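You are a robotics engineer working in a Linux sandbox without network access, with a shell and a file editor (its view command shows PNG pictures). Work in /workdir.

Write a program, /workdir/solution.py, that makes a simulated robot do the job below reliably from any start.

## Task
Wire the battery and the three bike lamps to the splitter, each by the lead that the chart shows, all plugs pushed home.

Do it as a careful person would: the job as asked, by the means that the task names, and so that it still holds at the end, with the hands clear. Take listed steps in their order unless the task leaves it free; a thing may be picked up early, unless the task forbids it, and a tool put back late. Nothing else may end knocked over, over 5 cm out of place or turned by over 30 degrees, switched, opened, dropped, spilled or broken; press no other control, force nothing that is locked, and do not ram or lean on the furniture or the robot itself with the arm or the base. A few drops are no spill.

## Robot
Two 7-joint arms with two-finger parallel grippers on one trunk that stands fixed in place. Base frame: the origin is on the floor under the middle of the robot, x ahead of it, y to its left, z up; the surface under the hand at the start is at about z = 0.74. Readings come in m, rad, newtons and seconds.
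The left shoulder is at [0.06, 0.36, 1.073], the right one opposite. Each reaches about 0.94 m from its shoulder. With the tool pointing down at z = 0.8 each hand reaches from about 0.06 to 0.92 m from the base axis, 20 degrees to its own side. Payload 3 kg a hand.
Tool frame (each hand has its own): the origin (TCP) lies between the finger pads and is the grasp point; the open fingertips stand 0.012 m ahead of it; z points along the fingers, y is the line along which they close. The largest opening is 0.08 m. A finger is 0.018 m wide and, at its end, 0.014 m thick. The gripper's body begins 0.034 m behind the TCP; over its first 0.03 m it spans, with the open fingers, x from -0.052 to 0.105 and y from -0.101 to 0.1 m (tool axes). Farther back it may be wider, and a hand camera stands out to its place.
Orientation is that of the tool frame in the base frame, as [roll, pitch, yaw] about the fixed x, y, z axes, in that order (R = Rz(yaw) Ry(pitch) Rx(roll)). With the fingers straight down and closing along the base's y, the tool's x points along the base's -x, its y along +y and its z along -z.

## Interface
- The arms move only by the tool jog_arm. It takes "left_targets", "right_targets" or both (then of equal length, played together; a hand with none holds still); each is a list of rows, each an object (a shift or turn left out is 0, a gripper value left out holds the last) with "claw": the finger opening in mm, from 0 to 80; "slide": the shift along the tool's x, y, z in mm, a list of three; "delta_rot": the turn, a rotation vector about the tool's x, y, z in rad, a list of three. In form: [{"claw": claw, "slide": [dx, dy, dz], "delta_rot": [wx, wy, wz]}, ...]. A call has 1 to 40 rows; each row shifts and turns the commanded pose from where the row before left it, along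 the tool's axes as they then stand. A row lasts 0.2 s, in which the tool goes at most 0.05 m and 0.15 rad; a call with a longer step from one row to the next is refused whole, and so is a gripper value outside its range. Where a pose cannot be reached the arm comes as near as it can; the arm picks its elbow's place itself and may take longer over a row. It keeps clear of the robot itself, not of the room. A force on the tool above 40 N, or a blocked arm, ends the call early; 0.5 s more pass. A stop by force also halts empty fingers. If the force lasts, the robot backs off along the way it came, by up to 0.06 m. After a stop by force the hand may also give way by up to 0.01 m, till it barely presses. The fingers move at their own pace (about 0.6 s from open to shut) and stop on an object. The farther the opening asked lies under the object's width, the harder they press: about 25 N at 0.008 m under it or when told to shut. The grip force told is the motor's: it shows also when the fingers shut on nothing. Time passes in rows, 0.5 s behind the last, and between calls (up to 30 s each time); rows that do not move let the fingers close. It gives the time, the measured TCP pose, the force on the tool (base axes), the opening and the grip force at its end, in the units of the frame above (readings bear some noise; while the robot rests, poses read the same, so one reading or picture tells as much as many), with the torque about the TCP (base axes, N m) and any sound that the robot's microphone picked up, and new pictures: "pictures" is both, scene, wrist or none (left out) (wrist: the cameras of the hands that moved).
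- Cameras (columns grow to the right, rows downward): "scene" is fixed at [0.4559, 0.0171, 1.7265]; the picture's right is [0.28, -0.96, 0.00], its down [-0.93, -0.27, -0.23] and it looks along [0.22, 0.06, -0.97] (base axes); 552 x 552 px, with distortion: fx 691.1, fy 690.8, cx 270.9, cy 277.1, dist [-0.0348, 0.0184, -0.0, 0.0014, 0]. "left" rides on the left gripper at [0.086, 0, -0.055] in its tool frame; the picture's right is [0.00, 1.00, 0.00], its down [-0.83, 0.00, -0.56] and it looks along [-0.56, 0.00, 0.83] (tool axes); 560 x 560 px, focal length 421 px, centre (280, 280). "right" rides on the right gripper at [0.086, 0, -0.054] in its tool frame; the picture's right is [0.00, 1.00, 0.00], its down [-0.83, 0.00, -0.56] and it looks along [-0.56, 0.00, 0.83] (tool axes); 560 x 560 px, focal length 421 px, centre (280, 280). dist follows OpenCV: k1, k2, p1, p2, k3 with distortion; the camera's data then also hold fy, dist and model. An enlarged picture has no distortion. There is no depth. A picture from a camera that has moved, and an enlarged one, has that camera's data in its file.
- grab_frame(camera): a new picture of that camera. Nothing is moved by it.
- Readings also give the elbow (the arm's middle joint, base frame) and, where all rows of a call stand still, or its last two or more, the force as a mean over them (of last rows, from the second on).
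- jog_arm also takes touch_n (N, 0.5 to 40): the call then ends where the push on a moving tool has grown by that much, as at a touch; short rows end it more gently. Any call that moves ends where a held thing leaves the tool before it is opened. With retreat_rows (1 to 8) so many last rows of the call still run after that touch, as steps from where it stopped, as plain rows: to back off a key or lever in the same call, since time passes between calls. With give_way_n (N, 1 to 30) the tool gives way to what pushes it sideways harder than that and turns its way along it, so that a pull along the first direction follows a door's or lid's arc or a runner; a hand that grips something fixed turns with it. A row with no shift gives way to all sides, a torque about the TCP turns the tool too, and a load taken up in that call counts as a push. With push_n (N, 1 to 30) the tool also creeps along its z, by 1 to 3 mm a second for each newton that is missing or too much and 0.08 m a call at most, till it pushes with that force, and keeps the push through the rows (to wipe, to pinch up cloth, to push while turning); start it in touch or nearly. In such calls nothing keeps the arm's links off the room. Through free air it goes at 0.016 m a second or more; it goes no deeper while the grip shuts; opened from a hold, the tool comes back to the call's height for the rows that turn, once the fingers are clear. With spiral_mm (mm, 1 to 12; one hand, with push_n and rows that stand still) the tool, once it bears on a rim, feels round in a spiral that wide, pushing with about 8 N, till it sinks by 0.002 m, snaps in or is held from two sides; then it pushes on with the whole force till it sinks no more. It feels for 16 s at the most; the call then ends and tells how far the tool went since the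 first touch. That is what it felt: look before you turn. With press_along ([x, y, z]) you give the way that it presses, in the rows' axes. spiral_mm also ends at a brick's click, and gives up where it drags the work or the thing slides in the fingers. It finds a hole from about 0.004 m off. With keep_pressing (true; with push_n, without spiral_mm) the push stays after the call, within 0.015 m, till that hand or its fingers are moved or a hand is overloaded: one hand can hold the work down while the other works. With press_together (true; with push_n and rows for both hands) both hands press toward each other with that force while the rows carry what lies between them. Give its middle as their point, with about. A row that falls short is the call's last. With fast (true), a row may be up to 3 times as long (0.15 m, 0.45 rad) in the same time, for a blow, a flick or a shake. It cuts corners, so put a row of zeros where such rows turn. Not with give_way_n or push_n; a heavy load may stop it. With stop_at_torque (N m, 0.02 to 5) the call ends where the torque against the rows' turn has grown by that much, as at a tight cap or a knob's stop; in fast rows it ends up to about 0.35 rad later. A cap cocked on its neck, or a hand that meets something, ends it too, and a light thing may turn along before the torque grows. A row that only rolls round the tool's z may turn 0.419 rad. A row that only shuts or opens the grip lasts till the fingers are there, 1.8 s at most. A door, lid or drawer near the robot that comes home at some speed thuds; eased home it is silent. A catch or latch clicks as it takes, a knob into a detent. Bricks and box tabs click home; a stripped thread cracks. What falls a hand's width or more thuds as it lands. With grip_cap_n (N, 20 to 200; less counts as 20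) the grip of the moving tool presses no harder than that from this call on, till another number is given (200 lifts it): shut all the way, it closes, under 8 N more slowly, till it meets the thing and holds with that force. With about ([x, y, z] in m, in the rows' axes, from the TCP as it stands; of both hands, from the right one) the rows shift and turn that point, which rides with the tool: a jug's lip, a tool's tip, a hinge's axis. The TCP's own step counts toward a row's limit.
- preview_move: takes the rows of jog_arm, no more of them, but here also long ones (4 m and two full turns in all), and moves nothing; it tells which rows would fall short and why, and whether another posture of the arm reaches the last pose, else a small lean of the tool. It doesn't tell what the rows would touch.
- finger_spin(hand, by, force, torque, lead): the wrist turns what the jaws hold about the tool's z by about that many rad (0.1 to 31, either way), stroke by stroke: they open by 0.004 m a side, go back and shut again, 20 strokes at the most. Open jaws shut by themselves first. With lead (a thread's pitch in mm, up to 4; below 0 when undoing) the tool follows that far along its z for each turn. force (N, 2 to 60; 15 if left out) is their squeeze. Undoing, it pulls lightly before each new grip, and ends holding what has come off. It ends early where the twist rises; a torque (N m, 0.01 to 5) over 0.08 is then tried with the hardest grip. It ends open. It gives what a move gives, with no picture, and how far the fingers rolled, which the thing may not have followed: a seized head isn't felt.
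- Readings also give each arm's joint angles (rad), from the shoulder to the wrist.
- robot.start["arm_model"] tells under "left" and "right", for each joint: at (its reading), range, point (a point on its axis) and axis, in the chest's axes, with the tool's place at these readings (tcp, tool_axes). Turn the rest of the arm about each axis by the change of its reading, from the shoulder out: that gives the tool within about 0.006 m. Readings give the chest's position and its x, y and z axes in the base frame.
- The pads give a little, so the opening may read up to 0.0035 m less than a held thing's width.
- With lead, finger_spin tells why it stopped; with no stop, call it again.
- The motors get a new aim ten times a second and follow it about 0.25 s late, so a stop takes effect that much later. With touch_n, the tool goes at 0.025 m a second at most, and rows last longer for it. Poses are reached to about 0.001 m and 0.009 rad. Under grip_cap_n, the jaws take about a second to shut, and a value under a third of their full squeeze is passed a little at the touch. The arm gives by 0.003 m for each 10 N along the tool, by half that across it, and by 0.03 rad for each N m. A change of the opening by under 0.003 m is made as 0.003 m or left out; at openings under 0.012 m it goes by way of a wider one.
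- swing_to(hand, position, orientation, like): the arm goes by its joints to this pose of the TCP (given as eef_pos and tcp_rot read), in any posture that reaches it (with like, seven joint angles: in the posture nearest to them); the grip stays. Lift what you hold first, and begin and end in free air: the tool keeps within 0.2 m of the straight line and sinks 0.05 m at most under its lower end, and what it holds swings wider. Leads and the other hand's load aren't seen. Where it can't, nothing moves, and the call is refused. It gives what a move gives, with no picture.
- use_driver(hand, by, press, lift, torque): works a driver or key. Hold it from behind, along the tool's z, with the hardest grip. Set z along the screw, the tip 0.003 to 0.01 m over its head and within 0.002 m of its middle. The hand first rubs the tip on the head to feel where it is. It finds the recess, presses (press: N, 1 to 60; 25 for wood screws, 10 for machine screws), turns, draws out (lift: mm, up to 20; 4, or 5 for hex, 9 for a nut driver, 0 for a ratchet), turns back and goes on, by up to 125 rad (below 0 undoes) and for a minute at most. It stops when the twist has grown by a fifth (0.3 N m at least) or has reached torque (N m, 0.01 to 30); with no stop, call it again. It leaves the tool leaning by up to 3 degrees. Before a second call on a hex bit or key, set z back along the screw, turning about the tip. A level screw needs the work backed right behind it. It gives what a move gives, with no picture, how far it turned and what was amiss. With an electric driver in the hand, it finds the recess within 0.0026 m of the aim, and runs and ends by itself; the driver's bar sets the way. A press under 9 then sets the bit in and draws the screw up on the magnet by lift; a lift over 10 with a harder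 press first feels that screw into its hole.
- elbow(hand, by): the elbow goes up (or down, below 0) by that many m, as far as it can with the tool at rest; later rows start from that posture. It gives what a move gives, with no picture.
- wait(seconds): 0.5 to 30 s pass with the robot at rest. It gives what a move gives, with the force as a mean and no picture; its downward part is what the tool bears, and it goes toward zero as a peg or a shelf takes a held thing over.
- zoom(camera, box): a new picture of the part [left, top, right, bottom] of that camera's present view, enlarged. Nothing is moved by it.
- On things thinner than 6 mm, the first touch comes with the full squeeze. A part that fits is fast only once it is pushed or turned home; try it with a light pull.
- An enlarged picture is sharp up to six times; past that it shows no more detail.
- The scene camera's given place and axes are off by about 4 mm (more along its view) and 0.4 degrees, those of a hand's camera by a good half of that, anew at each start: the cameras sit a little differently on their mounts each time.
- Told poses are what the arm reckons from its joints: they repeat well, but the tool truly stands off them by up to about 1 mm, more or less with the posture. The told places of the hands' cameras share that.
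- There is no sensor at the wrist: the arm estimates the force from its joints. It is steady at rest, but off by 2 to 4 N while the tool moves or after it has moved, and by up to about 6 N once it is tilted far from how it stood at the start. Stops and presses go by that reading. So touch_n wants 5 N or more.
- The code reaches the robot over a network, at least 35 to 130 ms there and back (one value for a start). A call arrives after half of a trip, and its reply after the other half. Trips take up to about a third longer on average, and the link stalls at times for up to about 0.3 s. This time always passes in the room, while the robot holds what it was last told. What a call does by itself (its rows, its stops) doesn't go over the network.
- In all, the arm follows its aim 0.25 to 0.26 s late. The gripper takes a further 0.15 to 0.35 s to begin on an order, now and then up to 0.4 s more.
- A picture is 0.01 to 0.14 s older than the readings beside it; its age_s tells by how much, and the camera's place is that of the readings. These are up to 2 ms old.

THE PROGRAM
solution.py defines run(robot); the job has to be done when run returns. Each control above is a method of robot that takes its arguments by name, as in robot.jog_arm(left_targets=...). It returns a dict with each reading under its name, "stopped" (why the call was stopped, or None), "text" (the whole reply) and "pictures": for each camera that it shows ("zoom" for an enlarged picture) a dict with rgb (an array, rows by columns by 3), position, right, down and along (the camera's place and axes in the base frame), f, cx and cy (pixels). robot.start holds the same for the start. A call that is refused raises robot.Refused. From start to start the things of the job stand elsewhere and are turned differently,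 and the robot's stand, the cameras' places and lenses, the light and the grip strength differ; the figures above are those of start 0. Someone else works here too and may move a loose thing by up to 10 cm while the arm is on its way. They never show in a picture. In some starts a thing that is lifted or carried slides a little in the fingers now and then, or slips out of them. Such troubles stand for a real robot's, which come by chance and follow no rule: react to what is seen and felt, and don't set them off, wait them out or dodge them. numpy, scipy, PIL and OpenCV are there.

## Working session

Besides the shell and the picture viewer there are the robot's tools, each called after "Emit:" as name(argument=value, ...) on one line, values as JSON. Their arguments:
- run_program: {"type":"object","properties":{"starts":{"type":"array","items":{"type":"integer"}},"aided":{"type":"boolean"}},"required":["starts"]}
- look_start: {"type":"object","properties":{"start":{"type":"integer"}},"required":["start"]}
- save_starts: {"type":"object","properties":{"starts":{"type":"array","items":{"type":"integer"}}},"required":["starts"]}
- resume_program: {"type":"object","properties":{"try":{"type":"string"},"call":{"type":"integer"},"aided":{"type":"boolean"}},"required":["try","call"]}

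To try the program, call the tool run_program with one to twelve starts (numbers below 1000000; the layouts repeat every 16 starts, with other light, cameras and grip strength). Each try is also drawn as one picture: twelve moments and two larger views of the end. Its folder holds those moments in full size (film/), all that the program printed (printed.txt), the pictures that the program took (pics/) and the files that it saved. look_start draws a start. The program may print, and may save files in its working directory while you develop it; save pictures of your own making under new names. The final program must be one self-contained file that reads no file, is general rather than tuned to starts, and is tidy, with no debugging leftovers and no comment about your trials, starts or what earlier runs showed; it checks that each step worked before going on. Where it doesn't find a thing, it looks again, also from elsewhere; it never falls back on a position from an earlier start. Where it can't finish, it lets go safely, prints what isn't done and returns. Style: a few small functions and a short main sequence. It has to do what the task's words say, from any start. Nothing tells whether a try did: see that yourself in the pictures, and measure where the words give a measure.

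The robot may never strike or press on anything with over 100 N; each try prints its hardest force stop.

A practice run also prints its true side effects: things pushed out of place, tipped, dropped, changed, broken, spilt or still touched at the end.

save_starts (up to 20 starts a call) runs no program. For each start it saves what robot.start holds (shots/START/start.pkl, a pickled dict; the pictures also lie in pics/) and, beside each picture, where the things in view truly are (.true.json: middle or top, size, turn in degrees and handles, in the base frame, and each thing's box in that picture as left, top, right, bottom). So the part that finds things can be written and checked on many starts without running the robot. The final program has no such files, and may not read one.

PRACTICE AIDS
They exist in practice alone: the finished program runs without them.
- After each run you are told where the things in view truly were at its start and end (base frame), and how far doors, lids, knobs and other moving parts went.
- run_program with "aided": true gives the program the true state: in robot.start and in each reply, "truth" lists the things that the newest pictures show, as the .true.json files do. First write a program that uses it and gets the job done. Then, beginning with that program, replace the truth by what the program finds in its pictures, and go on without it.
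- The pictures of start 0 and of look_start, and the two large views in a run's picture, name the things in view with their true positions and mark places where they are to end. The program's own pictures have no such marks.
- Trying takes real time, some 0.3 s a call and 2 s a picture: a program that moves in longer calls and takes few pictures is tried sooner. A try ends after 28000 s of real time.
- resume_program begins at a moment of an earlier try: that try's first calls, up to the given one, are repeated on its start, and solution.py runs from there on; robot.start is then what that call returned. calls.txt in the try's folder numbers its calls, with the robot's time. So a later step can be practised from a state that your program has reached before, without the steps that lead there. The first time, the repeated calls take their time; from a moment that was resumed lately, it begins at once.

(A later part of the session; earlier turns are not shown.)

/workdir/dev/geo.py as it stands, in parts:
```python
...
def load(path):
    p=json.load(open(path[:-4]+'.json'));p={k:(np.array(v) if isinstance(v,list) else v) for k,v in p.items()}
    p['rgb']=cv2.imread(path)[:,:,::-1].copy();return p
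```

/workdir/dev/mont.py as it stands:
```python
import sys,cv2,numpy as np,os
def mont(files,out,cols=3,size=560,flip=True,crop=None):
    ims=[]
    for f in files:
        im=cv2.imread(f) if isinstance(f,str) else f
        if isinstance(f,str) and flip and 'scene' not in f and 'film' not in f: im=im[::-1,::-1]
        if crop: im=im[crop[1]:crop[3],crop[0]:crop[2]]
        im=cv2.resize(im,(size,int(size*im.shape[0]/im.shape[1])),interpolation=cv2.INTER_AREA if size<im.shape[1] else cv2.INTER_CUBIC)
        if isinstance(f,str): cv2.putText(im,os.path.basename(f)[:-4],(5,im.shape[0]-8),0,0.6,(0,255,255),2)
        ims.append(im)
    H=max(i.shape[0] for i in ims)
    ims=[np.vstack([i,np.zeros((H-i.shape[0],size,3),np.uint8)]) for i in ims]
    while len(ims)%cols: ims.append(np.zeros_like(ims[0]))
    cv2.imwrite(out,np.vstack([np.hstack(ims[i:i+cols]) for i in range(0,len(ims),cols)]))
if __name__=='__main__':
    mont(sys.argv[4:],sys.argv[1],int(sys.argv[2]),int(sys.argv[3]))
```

View /tmp/m.png

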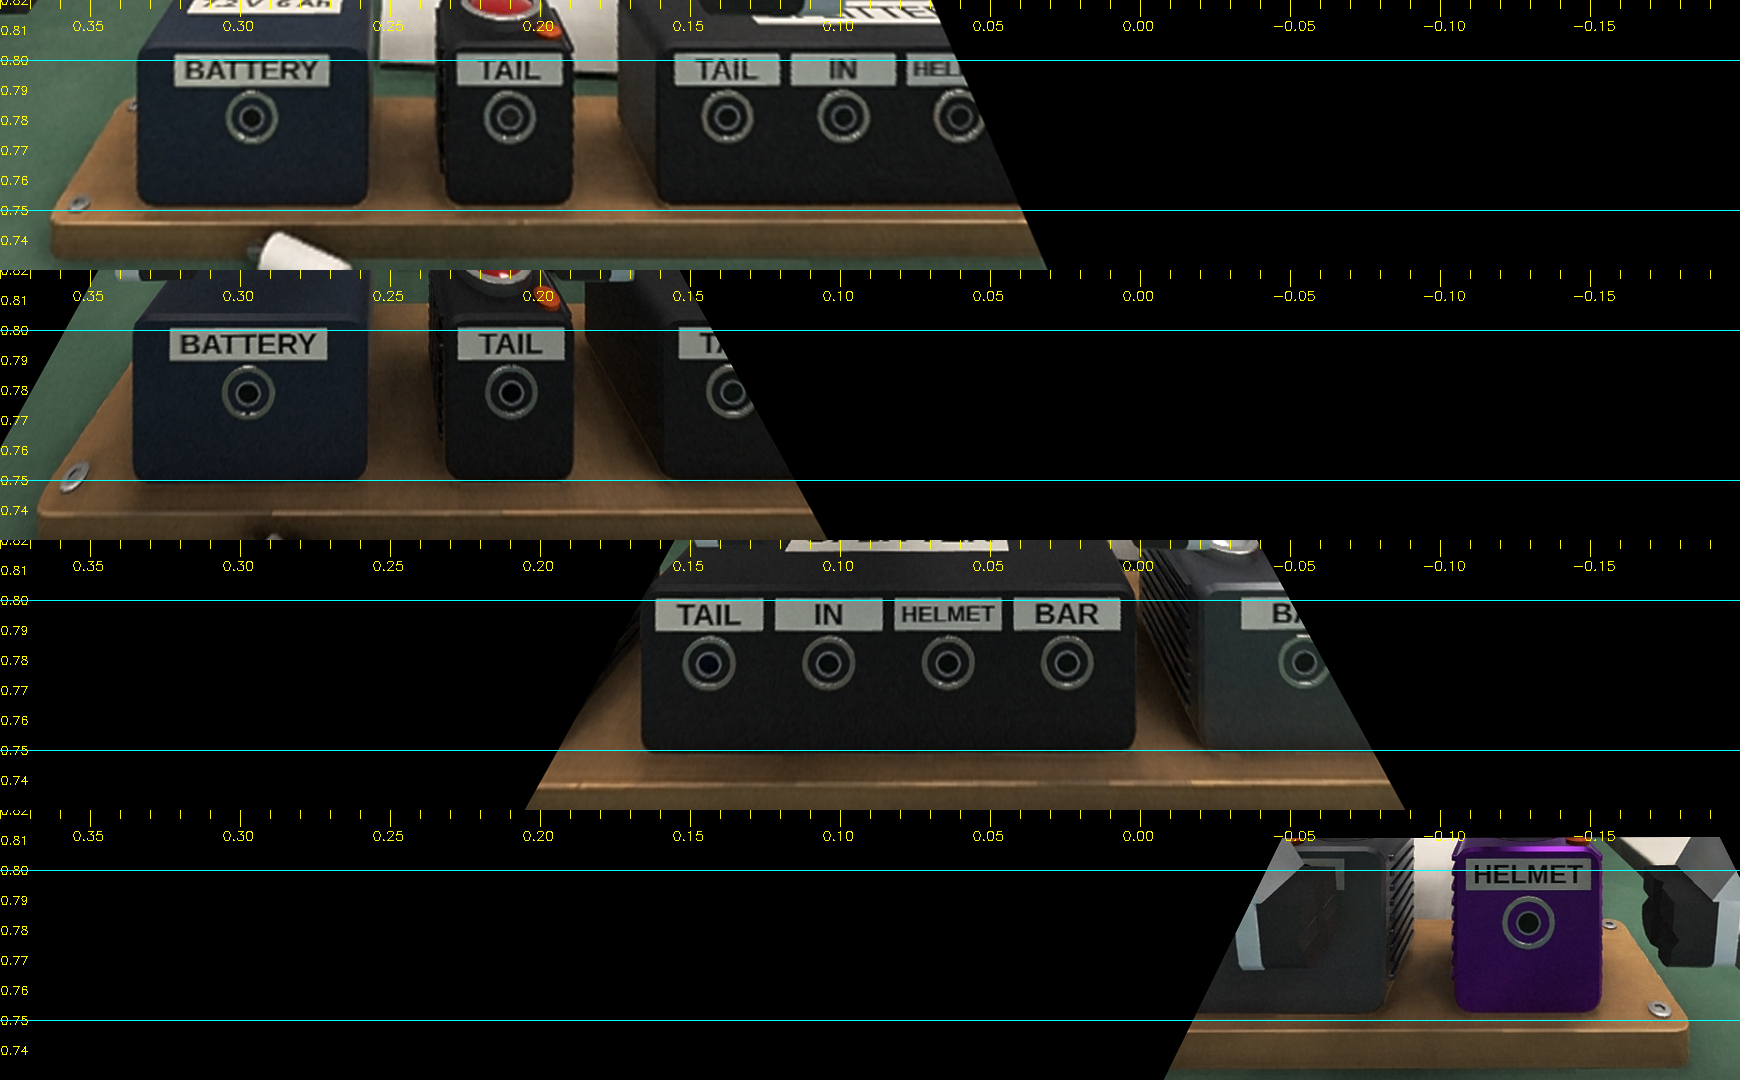

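```bash
cd /workdir; cat > dev/exlib.py <<'E'
import numpy as np, pickle, time
from scipy.spatial.transform import Rotation as Ro
DOWN=np.diag([-1.,1.,-1.])
def ori(yaw=0,tilt=0):
    return Ro.from_euler('z',yaw,degrees=True).as_matrix()@Ro.from_euler('y',-tilt,degrees=True).as_matrix()@DOWN
class X:
    def __init__(s,robot): s.robot=robot; s.r=robot.start
    def pose(s,h):
        return np.array(s.r[h+'_eef_pos']),Ro.from_euler('xyz',s.r[h+'_tcp_rot']).as_matrix()
    def jog(s,h,rows,tag='',**kw):
        r=s.robot.jog_arm(**{h+'_targets':rows},**kw); s.r=r
        extra=[l for l in r['text'].split('\n') if not l.startswith(('t:','left','right','chest'))]
        print('>',tag,h[0],'t',r['t'],r[h+'_eef_pos'],r[h+'_tcp_rot'],'F',r[h+'_force'],'gap',r[h+'_finger_gap'],r[h+'_grasp_force'],'|',' / '.join(extra)[:400])
        return r
    def go(s,h,p,R,claw=None,step=0.04,tag='',**kw):
        p0,R0=s.pose(h); w=Ro.from_matrix(R0.T@R).as_rotvec(); d=np.array(p)-p0
        n=int(min(40,max(1,np.ceil(np.linalg.norm(d)/step),np.ceil(np.linalg.norm(w)/0.14))))
        rows=[]
        for i in range(n):
            Ri=R0@Ro.from_rotvec(w*i/n).as_matrix()
            row={'slide':list(map(float,Ri.T@d/n*1000)),'delta_rot':list(map(float,w/n))}
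            if claw is not None: row['claw']=claw
            rows.append(row)
        return s.jog(h,rows,tag,**kw)
    def zoom(s,cam,P,half):
        pic=s.r['pictures'].get(cam) if s.r.get('pictures') else None
        if pic is None: pic=s.robot.grab_frame(camera=cam)['pictures'][cam]
        d=np.array(P)-pic['position'];z=d@pic['along']
        u=pic['cx']+pic['f']*(d@pic['right'])/z;v=pic['cy']+pic['f']*(d@pic['down'])/z
        u=min(max(u,half),560-half);v=min(max(v,half),560-half)
        return s.robot.zoom(camera=cam,box=[int(u-half),int(v-half),int(u+half),int(v+half)])
    def truth(s,name):
        for t in s.r.get('truth',[]):
            if t['name']==name: print('   truth',t)
E
cat dev/exlib.py - > solution.py <<'E'
def run(robot):
    x=X(robot); L='left'; Rr='right'
    x.go(L,[0.68,0.083,0.80],ori(0,0),claw=0)
    for tilt,z in [(0,0.769),(12,0.769)]:
        x.go(L,[0.69,0.083,z],ori(0,tilt))
        x.go(L,[0.755,0.083,z],ori(0,tilt),step=0.004,touch_n=5,tag=f'probe front tilt {tilt}')
        x.go(L,[0.69,0.083,z],ori(0,tilt))
    x.go(L,[0.64,0.083,0.80],ori(0,0))
    x.go(L,[0.63,0.083,0.769],ori(90,0))
    x.go(L,[0.70,0.083,0.769],ori(90,0),step=0.004,touch_n=5,tag='probe end')
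    x.go(L,[0.63,0.083,0.81],ori(90,0))
    x.go(L,[0.71,0.083,0.80],ori(90,0))
    x.go(L,[0.71,0.083,0.765],ori(90,0),step=0.004,touch_n=5,tag='probe bottom')
    x.go(L,[0.71,0.083,0.82],ori(90,0))
    x.go(L,[0.611,0.278,0.80],ori(90,0),claw=30)
    x.go(L,[0.611,0.278,0.76],ori(90,0))
    x.go(L,[0.611,0.278,0.7535],ori(90,0))
    x.jog(L,[{'claw':0}],pictures='wrist')
    x.zoom(L,x.pose(L)[0],70)
    x.go(L,[0.611,0.278,0.80],ori(90,0))
    x.go(L,[0.68,0.2067,0.81],ori(0,0),pictures='wrist')
    x.zoom(L,[0.7605,0.209,0.785],50)
    x.go(L,[0.725,0.2067,0.792],ori(0,0),pictures='wrist')
    x.go(Rr,[0.6,-0.1,0.95],ori(30,20))
    x.go(Rr,[0.68,0.03,0.85],ori(60,35),pictures='wrist')
    x.truth('yellow plug')
    x.zoom(Rr,[0.745,0.207,0.785],50)
    x.go(L,[0.752,0.2067,0.792],ori(0,0),step=0.002,touch_n=6,tag='touch')
    x.zoom(Rr,[0.745,0.207,0.785],50)
    x.jog(L,[{}]*5,tag='spiral',push_n=20,spiral_mm=5,press_along=[-1,0,0],pictures='wrist')
    x.truth('yellow plug')
    x.zoom(Rr,[0.745,0.207,0.785],50)
    x.jog(L,[{'claw':26}],pictures='wrist')
    p=x.pose(L)[0]
    x.go(L,p+[0,0,0.05],ori(0,0),pictures='wrist')
    x.truth('yellow plug')
    x.zoom(Rr,[0.745,0.207,0.785],50)
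    x.go(L,p+[0,0,0.15],ori(0,0),claw=80,pictures='both')
    robot.grab_frame(camera=Rr)
E
```

```text
(no output)
```

Emit:
run_program(starts=[0], aided=true)

```text
start 0: the program ran to its end; ended at 55 s after 38 calls; force stops 0; side effects: none; picture: runs/003_start0/film.png
truly, at the start (base frame, m): blue lead middle [0.719, 0.017, 0.743]; blue plug middle [0.73, 0.218, 0.746], turned -3.0 degrees; blue plug middle [0.708, -0.185, 0.746], turned 177.0 degrees; red lead middle [0.698, 0.174, 0.743]; red plug middle [0.704, 0.37, 0.746], turned -16.0 degrees; red plug middle [0.707, -0.026, 0.746], turned 175.0 degrees; white lead middle [0.677, 0.084, 0.744]; white plug middle [0.742, 0.272, 0.746], turned -31.0 degrees; white plug middle [0.659, -0.114, 0.746], turned -178.0 degrees; yellow lead middle [0.612, 0.077, 0.743]; yellow plug middle [0.611, 0.279, 0.746], turned 0.0 degrees; yellow plug middle [0.612, -0.124, 0.746], turned -180.0 degrees; pedal platform middle [0.777, 0.51, 0.81], turned -90.0 degrees
truly, at the end (base frame, m): blue lead middle [0.719, 0.017, 0.743]; blue plug middle [0.73, 0.218, 0.746], turned -3.0 degrees; red lead middle [0.698, 0.174, 0.743]; red plug middle [0.704, 0.37, 0.746], turned -16.0 degrees; red plug middle [0.707, -0.026, 0.746], turned 175.0 degrees; white lead middle [0.677, 0.084, 0.744]; white plug middle [0.742, 0.272, 0.746], turned -31.0 degrees; yellow lead middle [0.636, 0.075, 0.754]; yellow plug middle [0.749, 0.208, 0.782], turned -90.0 degrees; wiring chart middle [0.948, 0.034, 0.873], turned -96.0 degrees; pedal platform middle [0.777, 0.51, 0.81], turned -90.0 degrees; spindle nut middle [0.694, 0.54, 0.763], turned -90.0 degrees
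.0, -2.7, 0.1] gap 0.0301 0.0 | 
>  l t 30.7 [0.6108, 0.2786, 0.753] [3.135, 0.0, -1.572] F [0.9, -1.4, 0.3] gap 0.0301 0.1 | 
>  l t 31.9 [0.6108, 0.2783, 0.753] [3.136, -0.009, -1.573] F [0.8, -0.7, 0.2] gap 0.0118 25.0 | 
>  l t 33.2 [0.6106, 0.2769, 0.8004] [-3.142, 0.003, -1.565] F [0.8, -0.1, -0.5] gap 0.0118 25.2 | 
>  l t 36.2 [0.6801, 0.2067, 0.8103] [3.138, 0.002, -3.136] F [-0.4, -1.5, 1.5] gap 0.0118 25.3 | 
>  l t 37.3 [0.7247, 0.207, 0.791] [3.138, 0.001, 3.138] F [-0.9, -1.1, 0.4] gap 0.0122 25.1 | 
>  r t 38.9 [0.6003, -0.0999, 0.9502] [-3.14, 0.346, -2.616] F [0.5, 0.1, 1.7] gap 0.08 0.1 | 
>  r t 40.5 [0.6802, 0.0301, 0.8506] [3.138, 0.614, -2.094] F [0.2, -0.3, 0.7] gap 0.08 0.0 | 
   truth {'name': 'yellow plug', 'centre': [0.726, 0.207, 0.786], 'size': [0.013, 0.013, 0.046], 'yaw': -90.0, 'tilt': 91, 'foot_top_z': [0.778, 0.793]}
   truth {'name': 'yellow plug', 'centre': [0.61, -0.125, 0.747], 'size': [0.013, 0.013, 0.046], 'yaw': -174.0, 'tilt': 90, 'foot_top_z': [0.738, 0.755]}
> touch l t 43.1 [0.7378, 0.2059, 0.7917] [3.138, 0.001, 3.138] F [-2.9, 0.9, 0.4] gap 0.0118 25.7 | stopped in row 9 (left hand): the force on the tool changed by as much as was asked; the commanded pose now lies on the row's line, as far along as the tool got
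> spiral l t 50.7 [0.7478, 0.2085, 0.7875] [-3.133, -0.026, -3.14] F [-2.4, -0.1, 1.0] gap 0.0118 24.8 | the left tool went since the first touch: [0.0098, 0.0025, -0.0038] / heard: snap / stopped in row 5 (left hand): it sank and bears again, or is held from two sides; the commanded pose is now the measured one
   truth {'name': 'yellow plug', 'centre': [0.749, 0.208, 0.782], 'size': [0.013, 0.013, 0.046], 'yaw': -90.0, 'tilt': 90, 'foot_top_z': [0.775, 0.789]}
   truth {'name': 'yellow plug', 'centre': [0.61, -0.118, 0.747], 'size': [0.013, 0.013, 0.046], 'yaw': -177.0, 'tilt': 90, 'foot_top_z': [0.739, 0.754]}
>  l t 51.9 [0.7478, 0.2085, 0.7876] [-3.133, -0.026, -3.14] F [-1.8, -0.6, 1.6] gap 0.0259 0.0 | 
>  l t 52.9 [0.7484, 0.2084, 0.8373] [-3.14, -0.003, -3.14] F [-1.5, -1.2, -0.3] gap 0.0259 0.1 | 
   truth {'name': 'yellow plug', 'centre': [0.749, 0.208, 0.782], 'size': [0.013, 0.013, 0.046], 'yaw': -90.0, 'tilt': 90, 'foot_top_z': [0.775, 0.789]}
   truth {'name': 'yellow plug', 'centre': [0.61, -0.118, 0.747], 'size': [0.013, 0.013, 0.046], 'yaw': -177.0, 'tilt': 90, 'foot_top_z': [0.739, 0.754]}
>  l t 54.5 [0.7474, 0.2081, 0.937] [3.138, 0.002, -3.14] F [-0.9, -2.1, -0.4] gap 0.08 0.1 |
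```

```bash
cd /workdir/runs/003_start0; grep -E 'probe' printed.txt | cut -c1-170; ls pics/*.png | tr '\n' ' '; cd pics; python3 ../../../dev/mont.py /tmp/m.png 3 500 $(ls *zoom.png)
```

```text
> probe front tilt 0 l t 7.2 [0.7444, 0.0837, 0.7689] [-3.138, 0.005, 3.135] F [0.1, -1.3, 0.8] gap 0.0 19.7 | stopped in row 16 (left hand): the force on the tool change
> probe front tilt 12 l t 13.3 [0.7506, 0.0831, 0.7688] [3.138, 0.211, 3.136] F [-1.9, 0.6, 0.1] gap 0.0 19.7 | stopped in row 17 (left hand): the force on the tool chang
> probe end l t 21.5 [0.6687, 0.0829, 0.77] [-3.135, 0.0, -1.571] F [-1.3, 0.2, 0.3] gap 0.0 20.2 | stopped in row 12 (left hand): the force on the tool changed by as muc
> probe bottom l t 26.0 [0.7103, 0.0828, 0.7716] [-3.136, 0.002, -1.571] F [-2.4, -0.5, 2.4] gap 0.0 19.1 | stopped in row 9 (left hand): the force on the tool changed by
pics/000_left.png pics/000_right.png pics/000_scene.png pics/022_left.png pics/024_zoom.png pics/026_left.png pics/027_zoom.png pics/028_left.png pics/031_right.png pics/032_zoom.png pics/035_right.png pics/036_zoom.png pics/037_left.png pics/039_right.png pics/040_zoom.png pics/041_left.png pics/042_left.png pics/043_right.png pics/044_zoom.png pics/045_left.png pics/045_scene.png pics/046_right.png 
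```

View /tmp/m.png

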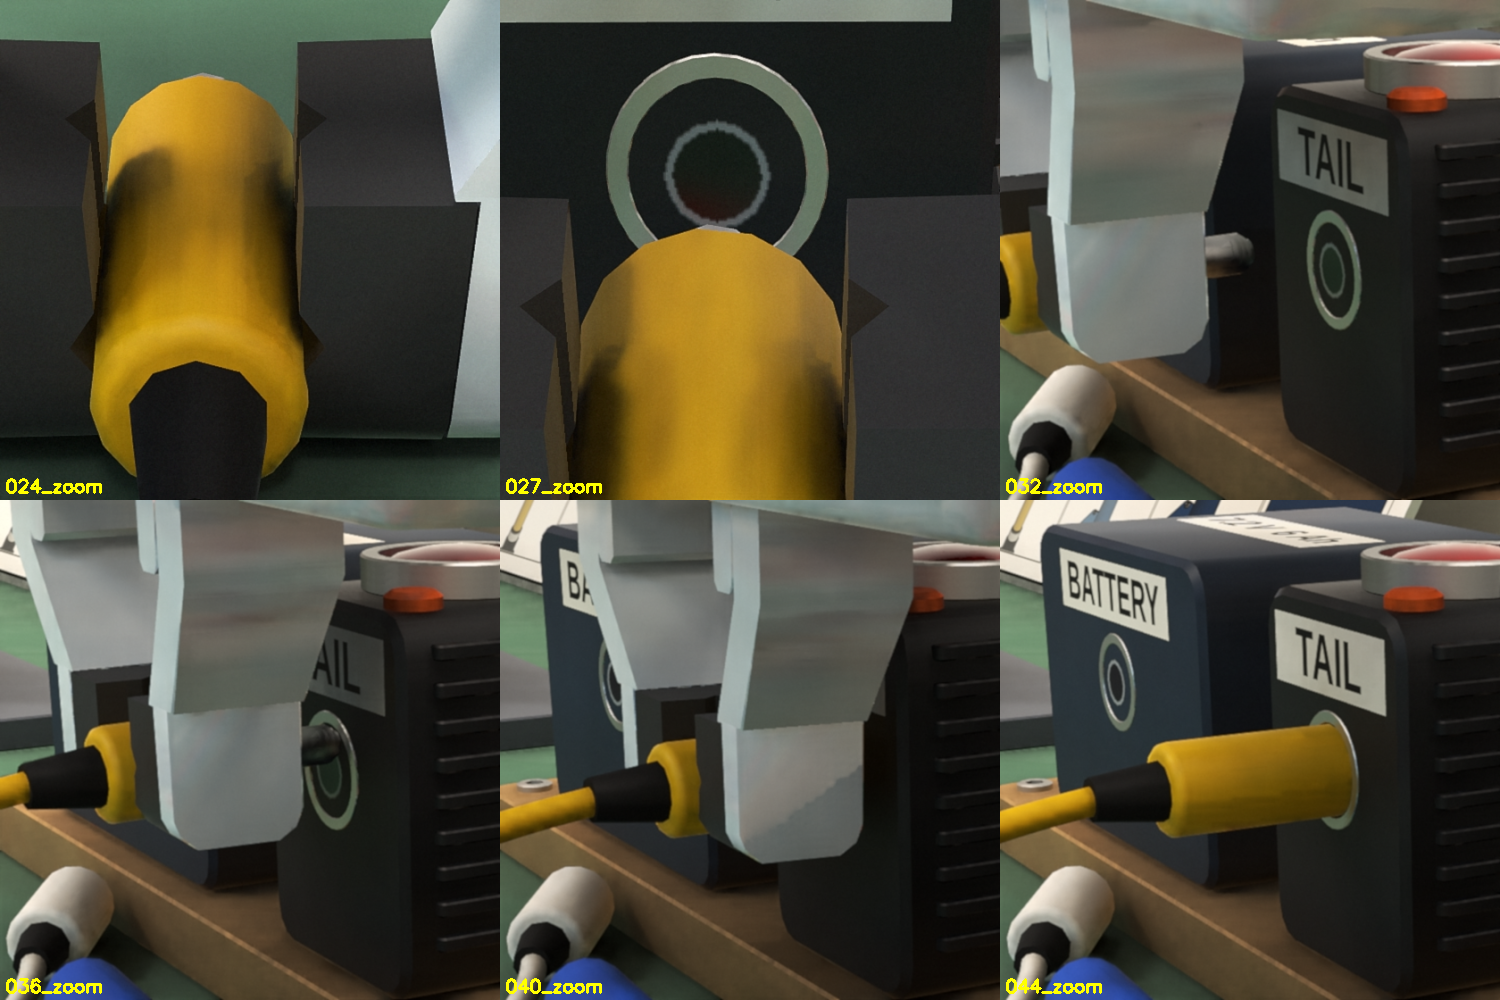

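```bash
cd /workdir; python3 -c "
import sys;sys.path.insert(0,'dev')
from mont import *
import pickle
ims=[]
for f in ['runs/002_start0/pics/016_left.png','runs/002_start0/pics/017_left.png','shots/2/pics/000_right.png']:
    im=cv2.imread(f)[390:560]
    im=(255*(im/255.)**0.6).astype(np.uint8)
    im=cv2.resize(im,None,fx=3,fy=3,interpolation=cv2.INTER_CUBIC)
    ims.append(im)
cv2.imwrite('/tmp/m.png',np.vstack(ims))
for i in range(0,16,3):
  s=pickle.load(open(f'shots/{i}/start.pkl','rb'))
  from scipy.spatial.transform import Rotation as Ro
  for h in ['left','right']:
    R=Ro.from_euler('xyz',s[h+'_tcp_rot']).as_matrix();p=s['pictures'][h]
    print(i,h,np.round(R.T@(p['position']-s[h+'_eef_pos'])*1000,1),np.round(R.T@p['along'],4),np.round(R.T@p['right'],4),s[h+'_finger_gap'])
"
```

```text
0 left [ 85.7  -0.7 -54.5] [-0.561   0.0019  0.8278] [ 0.0016  1.     -0.0012] 0.08
0 right [ 85.4   0.3 -54.8] [-5.619e-01 -4.000e-04  8.273e-01] [-1.e-04  1.e+00  4.e-04] 0.08
3 left [ 85.9  -0.1 -54.7] [-0.5619 -0.0013  0.8272] [-1.4e-03  1.0e+00  7.0e-04] 0.0801
3 right [ 85.6   0.2 -54.8] [-5.615e-01 -8.000e-04  8.275e-01] [-5.e-04  1.e+00  7.e-04] 0.0801
6 left [ 85.6   0.1 -54.7] [-0.5609  0.0017  0.8278] [ 3.e-04  1.e+00 -2.e-03] 0.08
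6 right [ 85.8  -0.1 -54.5] [-0.5617  0.0009  0.8273] [ 1.e-03  1.e+00 -5.e-04] 0.08
9 left [ 85.4  -0.5 -54.5] [-5.627e-01  5.000e-04  8.266e-01] [1.4e-03 1.0e+00 4.0e-04] 0.0799
9 right [ 85.6  -0.  -54.6] [-0.5632  0.0012  0.8263] [ 1.5e-03  1.0e+00 -5.0e-04] 0.0799
12 left [ 85.2   0.3 -54.5] [-0.5634 -0.0012  0.8262] [-9.e-04  1.e+00  8.e-04] 0.08
12 right [ 86.    0.  -54.8] [-0.5636 -0.0012  0.826 ] [-1.4e-03  1.0e+00  4.0e-04] 0.08
15 left [ 85.4  -0.  -54.2] [-0.5606  0.0018  0.828 ] [ 2.2e-03  1.0e+00 -7.0e-04] 0.0801
15 right [ 86.   -0.1 -55.1] [-5.614e-01  7.000e-04  8.275e-01] [1.8e-03 1.0e+00 3.0e-04] 0.0801
```

View /tmp/m.png

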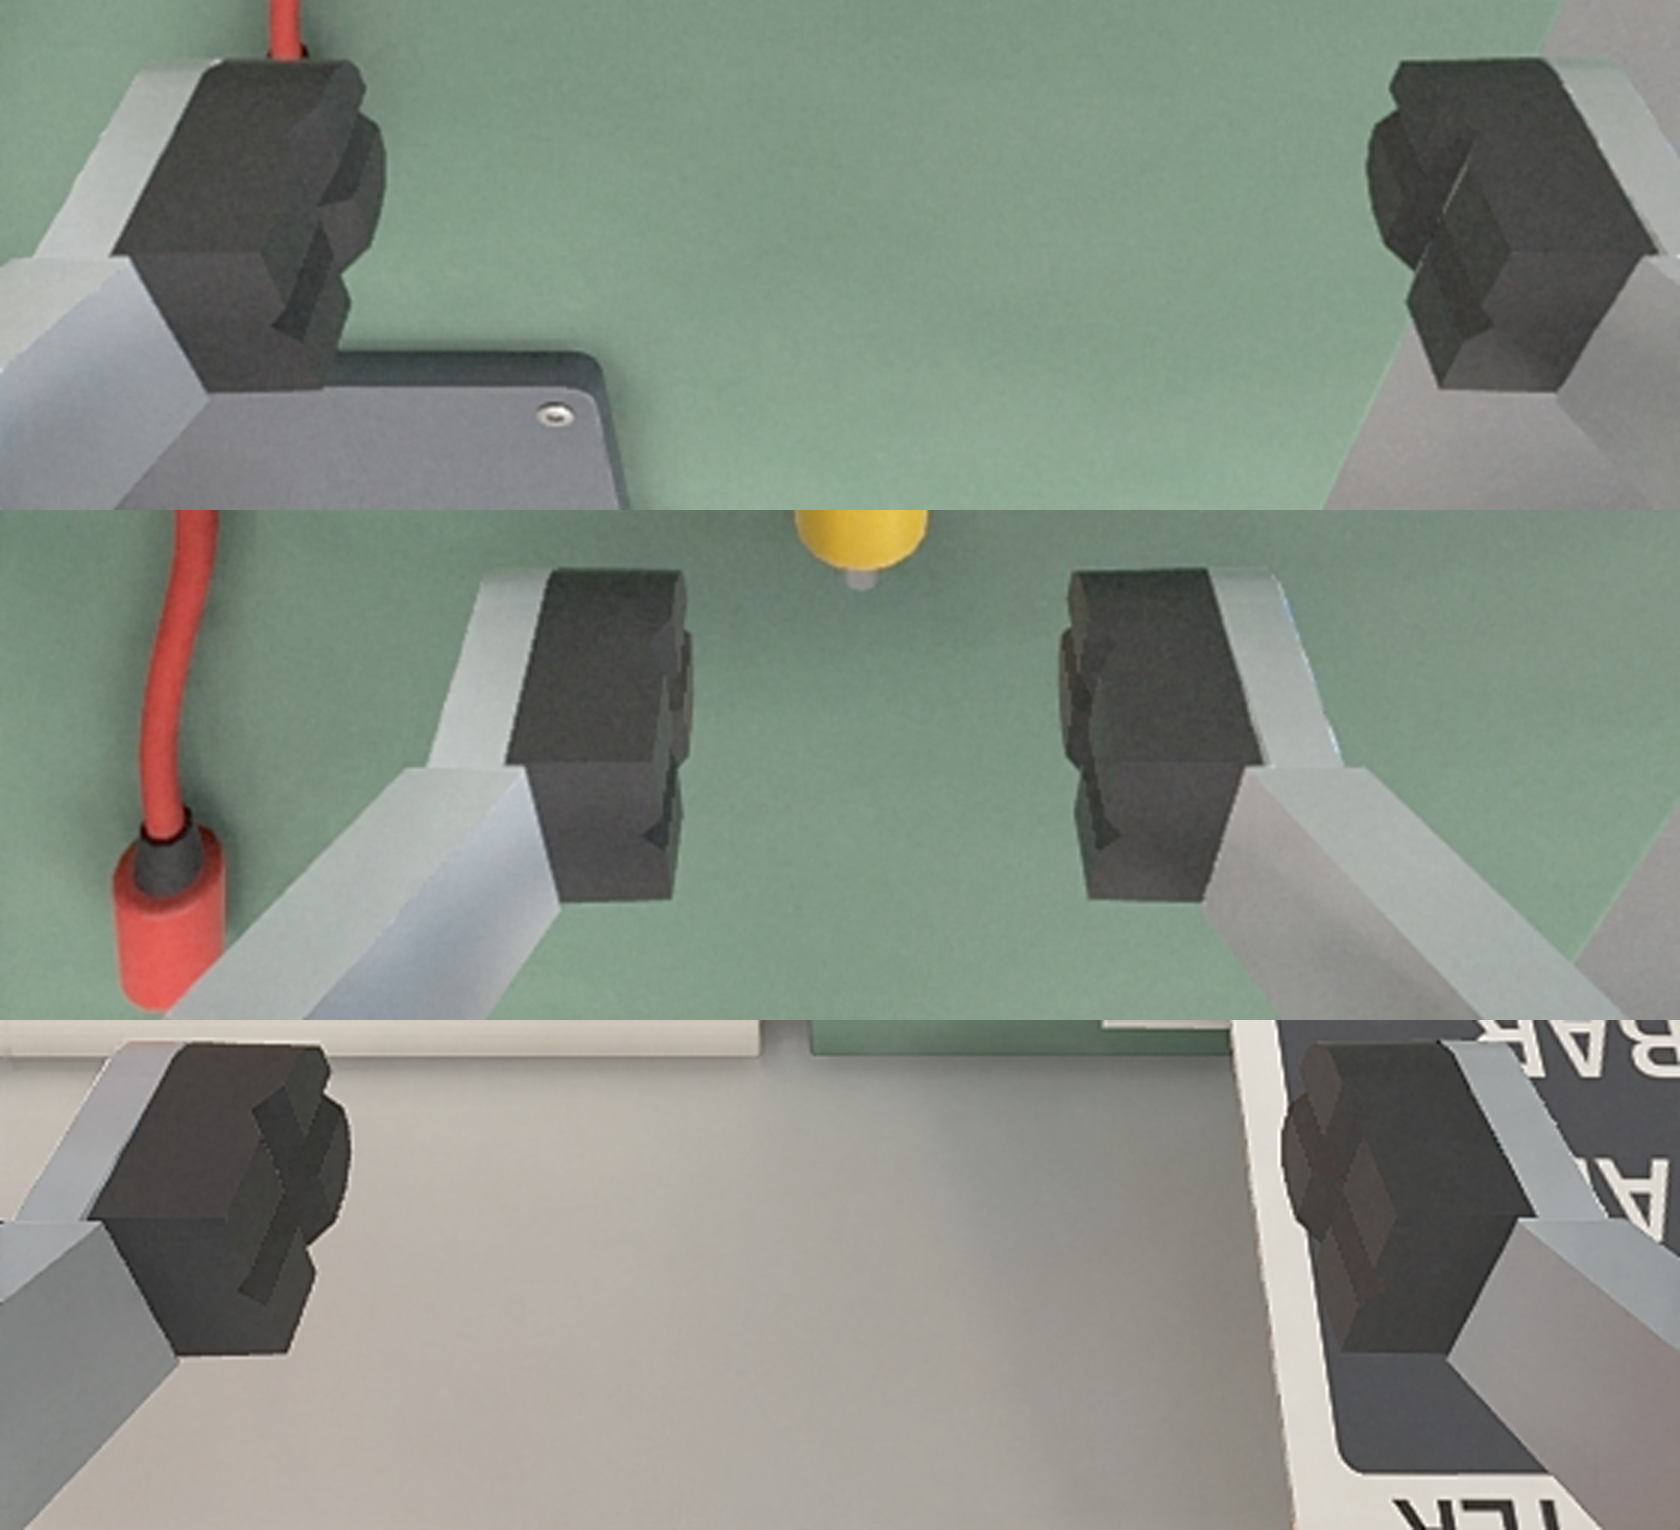

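```bash
cd /workdir; cat dev/exlib.py - > solution.py <<'E'
def rows(x,h,p,R,n,claw=None):
    p0,R0=x.pose(h); w=Ro.from_matrix(R0.T@R).as_rotvec(); d=np.array(p)-p0; out=[]
    for i in range(n):
        Ri=R0@Ro.from_rotvec(w*i/n).as_matrix()
        out.append({'slide':list(map(float,Ri.T@d/n*1000)),'delta_rot':list(map(float,w/n))})
        if claw: out[-1]['claw']=claw
    return out
def run(robot):
    x=X(robot); log=[]
    def both(pl,Rl,pr,Rr,claw=None):
        n=1
        for h,p,R in (('left',pl,Rl),('right',pr,Rr)):
            p0,R0=x.pose(h)
            n=max(n,int(np.ceil(np.linalg.norm(p-p0)/0.04)),int(np.ceil(Ro.from_matrix(R0.T@R).magnitude()/0.14)))
        x.r=robot.jog_arm(left_targets=rows(x,'left',pl,Rl,n,claw),right_targets=rows(x,'right',pr,Rr,n,claw),pictures='wrist')
        if x.r['stopped']: print(x.r['stopped'])
        log.append(x.r)
    both([0.45,0.2,1.05],ori(),[0.45,-0.2,1.05],ori())
    T=[t for t in x.r['truth'] if t['name'].endswith('plug')]
    blue=np.mean([t['centre'] for t in T if t['name']=='blue plug'],0)
    fx,cy=blue[0]+0.043,blue[1]+0.06
    both([fx-0.14,cy+0.15,0.91],ori(0,15),[fx-0.14,cy-0.15,0.91],ori(0,15))
    both([fx-0.15,cy+0.18,1.025],ori(0,-15),[fx-0.15,cy-0.18,1.025],ori(0,-15))
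    T=[t for t in x.r['truth'] if t['name'].endswith('plug')]
    for c in ['white','red','blue']:
        P=sorted([t for t in T if t['name']==c+' plug'],key=lambda t:-t['centre'][1])
        if len(P)<2: continue
        both(np.array(P[0]['centre'])+[0,0,0.055],ori(min(100,P[0]['yaw']+90)),np.array(P[1]['centre'])+[0,0,0.055],ori(max(-100,(P[1]['yaw']+270)%360-180)),claw=24)
    pickle.dump(log,open('log.pkl','wb'))
E
```

```text
(no output)
```

Emit:
run_program(starts=[1,2,3,5,6,9], aided=true)

```text
start 1: the program ran to its end; ended at 12 s after 6 calls; force stops 0; side effects: none; picture: runs/004_start1/film.png
truly, at the start (base frame, m): blue lead middle [0.642, 0.003, 0.743]; blue plug middle [0.64, 0.205, 0.746], turned 0.0 degrees; blue plug middle [0.643, -0.199, 0.746], turned -180.0 degrees; red lead middle [0.597, 0.072, 0.743]; red plug middle [0.607, 0.273, 0.746], turned -2.0 degrees; red plug middle [0.59, -0.13, 0.746], turned 179.0 degrees; white lead middle [0.572, -0.029, 0.743]; white plug middle [0.547, 0.171, 0.746], turned 7.0 degrees; white plug middle [0.598, -0.229, 0.746], turned -172.0 degrees; yellow lead middle [0.477, 0.007, 0.743]; yellow plug middle [0.477, 0.209, 0.746], turned 0.0 degrees; yellow plug middle [0.476, -0.195, 0.746], turned 180.0 degrees; pedal platform middle [0.677, 0.46, 0.81], turned -90.0 degrees; spindle nut middle [0.594, 0.49, 0.763], turned -90.0 degrees; wiring chart middle [0.856, 0.087, 0.873], turned -88.0 degrees
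truly, at the end (base frame, m): blue lead middle [0.642, 0.003, 0.743]; blue plug middle [0.64, 0.205, 0.746], turned 0.0 degrees; blue plug middle [0.643, -0.199, 0.746], turned -180.0 degrees; red lead middle [0.597, 0.072, 0.743]; red plug middle [0.607, 0.273, 0.746], turned -2.0 degrees; red plug middle [0.59, -0.13, 0.746], turned 179.0 degrees; white lead middle [0.572, -0.029, 0.743]; white plug middle [0.547, 0.171, 0.746], turned 7.0 degrees; white plug middle [0.598, -0.229, 0.746], turned -172.0 degrees; yellow lead middle [0.477, 0.007, 0.743]; yellow plug middle [0.477, 0.209, 0.746], turned 0.0 degrees; yellow plug middle [0.476, -0.195, 0.746], turned 180.0 degrees; wiring chart middle [0.856, 0.087, 0.873], turned -88.0 degrees; pedal platform middle [0.677, 0.46, 0.81], turned -90.0 degrees; spindle nut middle [0.594, 0.49, 0.763], turned -90.0 degrees; orange t-shirt middle [0.577, -0.578, 0.742], its own corners (two of the hem, then the upper outer ends) [[0.808, -0.745, 0.742], [0.808, -0.412, 0.742], [0.462, -0.326, 0.743], [0.462, -0.83, 0.743]], the middle of its top edge [0.374, -0.578, 0.742], 100% lying open

start 2: the program ran to its end; ended at 12 s after 6 calls; force stops 0; side effects: none; picture: runs/004_start2/film.png
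truly, at the start (base frame, m): blue lead middle [0.577, -0.024, 0.744]; blue plug middle [0.57, 0.178, 0.747], turned 1.0 degrees; blue plug middle [0.58, -0.226, 0.746], turned -179.0 degrees; red lead middle [0.563, 0.044, 0.743]; red plug middle [0.595, 0.243, 0.746], turned -8.0 degrees; red plug middle [0.534, -0.156, 0.746], turned 171.0 degrees; white lead middle [0.482, -0.076, 0.744]; white plug middle [0.442, 0.12, 0.746], turned 7.0 degrees; white plug middle [0.518, -0.274, 0.746], turned -170.0 degrees; yellow lead middle [0.496, 0.033, 0.743]; yellow plug middle [0.507, 0.235, 0.746], turned -5.0 degrees; yellow plug middle [0.473, -0.167, 0.746], turned 172.0 degrees; pedal platform middle [0.627, 0.41, 0.81], turned -90.0 degrees; spindle nut middle [0.544, 0.44, 0.763], turned -90.0 degrees; wiring chart middle [0.831, 0.003, 0.873], turned -91.0 degrees; leaflet middle [0.836, 0.58, 0.873], turned -90.0 degrees
truly, at the end (base frame, m): blue lead middle [0.577, -0.024, 0.744]; blue plug middle [0.57, 0.178, 0.747], turned 1.0 degrees; blue plug middle [0.58, -0.226, 0.746], turned -179.0 degrees; red lead middle [0.563, 0.044, 0.743]; red plug middle [0.595, 0.243, 0.746], turned -8.0 degrees; red plug middle [0.534, -0.156, 0.746], turned 171.0 degrees; white lead middle [0.482, -0.076, 0.744]; white plug middle [0.442, 0.12, 0.746], turned 7.0 degrees; white plug middle [0.518, -0.274, 0.746], turned -170.0 degrees; yellow lead middle [0.496, 0.033, 0.743]; yellow plug middle [0.507, 0.235, 0.746], turned -5.0 degrees; yellow plug middle [0.473, -0.167, 0.746], turned 172.0 degrees; pedal platform middle [0.627, 0.41, 0.81], turned -90.0 degrees; spindle nut middle [0.544, 0.44, 0.763], turned -90.0 degrees; wiring chart middle [0.831,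 0.003, 0.873], turned -91.0 degrees; orange t-shirt middle [0.527, -0.628, 0.742], its own corners (two of the hem, then the upper outer ends) [[0.758, -0.795, 0.742], [0.758, -0.462, 0.742], [0.412, -0.376, 0.743], [0.412, -0.88, 0.743]], the middle of its top edge [0.324, -0.628, 0.742], 100% lying open

start 3: the program ran to its end; ended at 14 s after 6 calls; force stops 0; side effects: none; picture: runs/004_start3/film.png
truly, at the start (base frame, m): blue lead middle [0.586, -0.015, 0.743]; blue plug middle [0.592, 0.187, 0.746], turned -2.0 degrees; blue plug middle [0.578, -0.216, 0.746], turned 178.0 degrees; red lead middle [0.547, 0.081, 0.744]; red plug middle [0.572, 0.281, 0.746], turned -1.0 degrees; red plug middle [0.526, -0.119, 0.746], turned 177.0 degrees; white lead middle [0.473, -0.035, 0.743]; white plug middle [0.508, 0.164, 0.746], turned -10.0 degrees; white plug middle [0.439, -0.234, 0.746], turned 170.0 degrees; yellow lead middle [0.551, 0.077, 0.743]; yellow plug middle [0.512, 0.274, 0.746], turned 1.0 degrees; yellow plug middle [0.595, -0.12, 0.747], turned -172.0 degrees; pedal platform middle [0.627, 0.46, 0.81], turned -90.0 degrees; spindle nut middle [0.544, 0.49, 0.763], turned -90.0 degrees; wiring chart middle [0.806, 0.038, 0.873], turned -94.0 degrees; orange t-shirt middle [0.527, -0.578, 0.742], its own corners (two of the hem, then the upper outer ends) [[0.759, -0.744, 0.742], [0.759, -0.411, 0.742], [0.412, -0.325, 0.743], [0.412, -0.83, 0.743]], the middle of its top edge [0.324, -0.578, 0.742], 100% lying open
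truly, at the end (base frame, m): blue lead middle [0.586, -0.015, 0.743]; blue plug middle [0.592, 0.187, 0.746], turned -2.0 degrees; blue plug middle [0.578, -0.216, 0.746], turned 178.0 degrees; red lead middle [0.547, 0.081, 0.744]; red plug middle [0.572, 0.281, 0.746], turned -1.0 degrees; red plug middle [0.526, -0.119, 0.746], turned 177.0 degrees; white lead middle [0.473, -0.035, 0.743]; white plug middle [0.508, 0.164, 0.746], turned -10.0 degrees; yellow lead middle [0.551, 0.077, 0.743]; yellow plug middle [0.512, 0.274, 0.746], turned 1.0 degrees; yellow plug middle [0.595, -0.12, 0.747], turned -172.0 degrees; wiring chart middle [0.806, 0.038, 0.873], turned -94.0 degrees; pedal platform middle [0.627, 0.46, 0.81], turned -90.0 degrees; orange t-shirt middle [0.527, -0.578, 0.742], its own corners (two of the hem, then the upper outer ends) [[0.759, -0.744, 0.742], [0.759, -0.411, 0.742], [0.412, -0.325, 0.743], [0.412, -0.83, 0.743]], the middle of its top edge [0.324, -0.578, 0.742], 100% lying open

start 5: the program ran to its end; ended at 14 s after 6 calls; force stops 0; side effects: none; picture: runs/004_start5/film.png
truly, at the start (base frame, m): blue lead middle [0.739, 0.109, 0.743]; blue plug middle [0.732, 0.311, 0.746], turned 2.0 degrees; blue plug middle [0.745, -0.092, 0.746], turned -178.0 degrees; red lead middle [0.708, 0.199, 0.743]; red plug middle [0.714, 0.401, 0.746], turned -1.0 degrees; red plug middle [0.704, -0.003, 0.746], turned 179.0 degrees; white lead middle [0.626, 0.017, 0.743]; white plug middle [0.647, 0.218, 0.746], turned -6.0 degrees; white plug middle [0.605, -0.184, 0.746], turned 173.0 degrees; yellow lead middle [0.609, 0.126, 0.743]; yellow plug middle [0.623, 0.326, 0.746], turned -3.0 degrees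; yellow plug middle [0.562, -0.069, 0.746], turned 156.0 degrees; pedal platform middle [0.777, 0.51, 0.81], turned -90.0 degrees; spindle nut middle [0.694, 0.54, 0.763], turned -90.0 degrees
truly, at the end (base frame, m): blue lead middle [0.739, 0.109, 0.743]; blue plug middle [0.732, 0.311, 0.746], turned 2.0 degrees; blue plug middle [0.745, -0.092, 0.746], turned -178.0 degrees; red lead middle [0.708, 0.199, 0.743]; red plug middle [0.714, 0.401, 0.746], turned -1.0 degrees; red plug middle [0.704, -0.003, 0.746], turned 179.0 degrees; white lead middle [0.626, 0.017, 0.743]; white plug middle [0.647, 0.218, 0.746], turned -6.0 degrees; white plug middle [0.605, -0.184, 0.746], turned 173.0 degrees; yellow lead middle [0.609, 0.126, 0.743]; yellow plug middle [0.623, 0.326, 0.746], turned -3.0 degrees; yellow plug middle [0.562, -0.069, 0.746], turned 156.0 degrees; pedal platform middle [0.777, 0.51, 0.81], turned -90.0 degrees; wiring chart middle [0.971, 0.071, 0.873], turned -89.0 degrees; leaflet middle [0.986, 0.68, 0.873], turned -90.0 degrees

start 6: the program ran to its end; ended at 15 s after 6 calls; force stops 0; side effects: ls battery is still touched; picture: runs/004_start6/film.png
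truly, at the start (base frame, m): blue lead middle [0.585, 0.01, 0.743]; blue plug middle [0.596, 0.211, 0.746], turned -3.0 degrees; blue plug middle [0.573, -0.192, 0.746], turned 177.0 degrees; red lead middle [0.534, 0.043, 0.743]; red plug middle [0.528, 0.245, 0.746], turned 2.0 degrees; red plug middle [0.54, -0.159, 0.746], turned -178.0 degrees; white lead middle [0.488, -0.068, 0.744]; white plug middle [0.411, 0.11, 0.746], turned 41.0 degrees; white plug middle [0.502, -0.266, 0.746], turned -179.0 degrees; yellow lead middle [0.494, 0.12, 0.743]; yellow plug middle [0.514, 0.321, 0.746], turned -6.0 degrees; yellow plug middle [0.474, -0.081, 0.746], turned 174.0 degrees; pedal platform middle [0.627, 0.41, 0.81], turned -90.0 degrees; wiring chart middle [0.794, -0.006, 0.873], turned -93.0 degrees; spindle nut middle [0.544, 0.44, 0.763], turned -90.0 degrees
truly, at the end (base frame, m): blue lead middle [0.585, 0.01, 0.743]; blue plug middle [0.596, 0.211, 0.746], turned -3.0 degrees; blue plug middle [0.573, -0.192, 0.746], turned 177.0 degrees; red lead middle [0.534, 0.043, 0.743]; red plug middle [0.528, 0.245, 0.746], turned 2.0 degrees; red plug middle [0.54, -0.159, 0.746], turned -178.0 degrees; white lead middle [0.488, -0.068, 0.744]; white plug middle [0.411, 0.11, 0.746], turned 41.0 degrees; white plug middle [0.502, -0.266, 0.746], turned -179.0 degrees; yellow lead middle [0.494, 0.12, 0.743]; yellow plug middle [0.514, 0.321, 0.746], turned -6.0 degrees; yellow plug middle [0.474, -0.081, 0.746], turned 174.0 degrees; pedal platform middle [0.627, 0.41, 0.81], turned -90.0 degrees; wiring chart middle [0.794, -0.006, 0.873], turned -93.0 degrees; leaflet middle [0.835, 0.58, 0.873], turned -90.0 degrees; orange t-shirt middle [0.527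, -0.628, 0.742], its own corners (two of the hem, then the upper outer ends) [[0.759, -0.794, 0.742], [0.759, -0.461, 0.742], [0.412, -0.375, 0.743], [0.412, -0.88, 0.743]], the middle of its top edge [0.324, -0.628, 0.742], 100% lying open

start 9: the program ran to its end; ended at 13 s after 6 calls; force stops 0; side effects: none; picture: runs/004_start9/film.png
truly, at the start (base frame, m): blue lead middle [0.584, -0.057, 0.743]; blue plug middle [0.566, 0.143, 0.747], turned 17.0 degrees; blue plug middle [0.581, -0.258, 0.746], turned -178.0 degrees; red lead middle [0.575, 0.049, 0.744]; red plug middle [0.583, 0.25, 0.746], turned 0.0 degrees; red plug middle [0.548, -0.15, 0.746], turned 166.0 degrees; white lead middle [0.495, -0.089, 0.743]; white plug middle [0.527, 0.11, 0.746], turned -15.0 degrees; white plug middle [0.478, -0.29, 0.746], turned 175.0 degrees; yellow lead middle [0.488, 0.03, 0.743]; yellow plug middle [0.52, 0.229, 0.747], turned -9.0 degrees; yellow plug middle [0.457, -0.17, 0.747], turned 171.0 degrees; pedal platform middle [0.627, 0.41, 0.81], turned -90.0 degrees; wiring chart middle [0.801, -0.035, 0.873], turned -86.0 degrees
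truly, at the end (base frame, m): blue lead middle [0.584, -0.057, 0.743]; blue plug middle [0.566, 0.143, 0.747], turned 17.0 degrees; blue plug middle [0.581, -0.258, 0.746], turned -178.0 degrees; red lead middle [0.575, 0.049, 0.744]; red plug middle [0.548, -0.15, 0.746], turned 166.0 degrees; white lead middle [0.495, -0.089, 0.743]; white plug middle [0.527, 0.11, 0.746], turned -15.0 degrees; white plug middle [0.478, -0.29, 0.746], turned 175.0 degrees; yellow lead middle [0.488, 0.03, 0.743]; yellow plug middle [0.52, 0.229, 0.747], turned -9.0 degrees; yellow plug middle [0.457, -0.17, 0.747], turned 171.0 degrees; pedal platform middle [0.627, 0.41, 0.81], turned -90.0 degrees; wiring chart middle [0.801, -0.035, 0.873], turned -86.0 degrees; orange t-shirt middle [0.527, -0.628, 0.742], its own corners (two of the hem, then the upper outer ends) [[0.759, -0.794, 0.742], [0.759, -0.461, 0.742], [0.412, -0.375, 0.743], [0.412, -0.88, 0.743]], the middle of its top edge [0.324, -0.628, 0.742], 100% lying open
```

```bash
cd /workdir; ls runs; ls -la --time-style=full-iso runs/*/printed.txt
```

```text
002_start0
003_start0
004_start1
004_start2
004_start3
004_start5
004_start6
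004_start9
-rw-r--r-- 1 agent agent 5442 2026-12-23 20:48:26.138810930 +0000 runs/002_start0/printed.txt
-rw-r--r-- 1 agent agent 4693 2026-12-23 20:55:18.762826011 +0000 runs/003_start0/printed.txt
-rw-r--r-- 1 agent agent    0 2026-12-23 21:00:11.695752044 +0000 runs/004_start1/printed.txt
-rw-r--r-- 1 agent agent    0 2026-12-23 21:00:10.275818748 +0000 runs/004_start2/printed.txt
-rw-r--r-- 1 agent agent    0 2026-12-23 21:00:37.186837649 +0000 runs/004_start3/printed.txt
-rw-r--r-- 1 agent agent    0 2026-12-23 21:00:37.049115883 +0000 runs/004_start5/printed.txt
-rw-r--r-- 1 agent agent    0 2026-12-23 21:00:12.091208240 +0000 runs/004_start6/printed.txt
-rw-r--r-- 1 agent agent    0 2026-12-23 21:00:15.750836866 +0000 runs/004_start9/printed.txt
```

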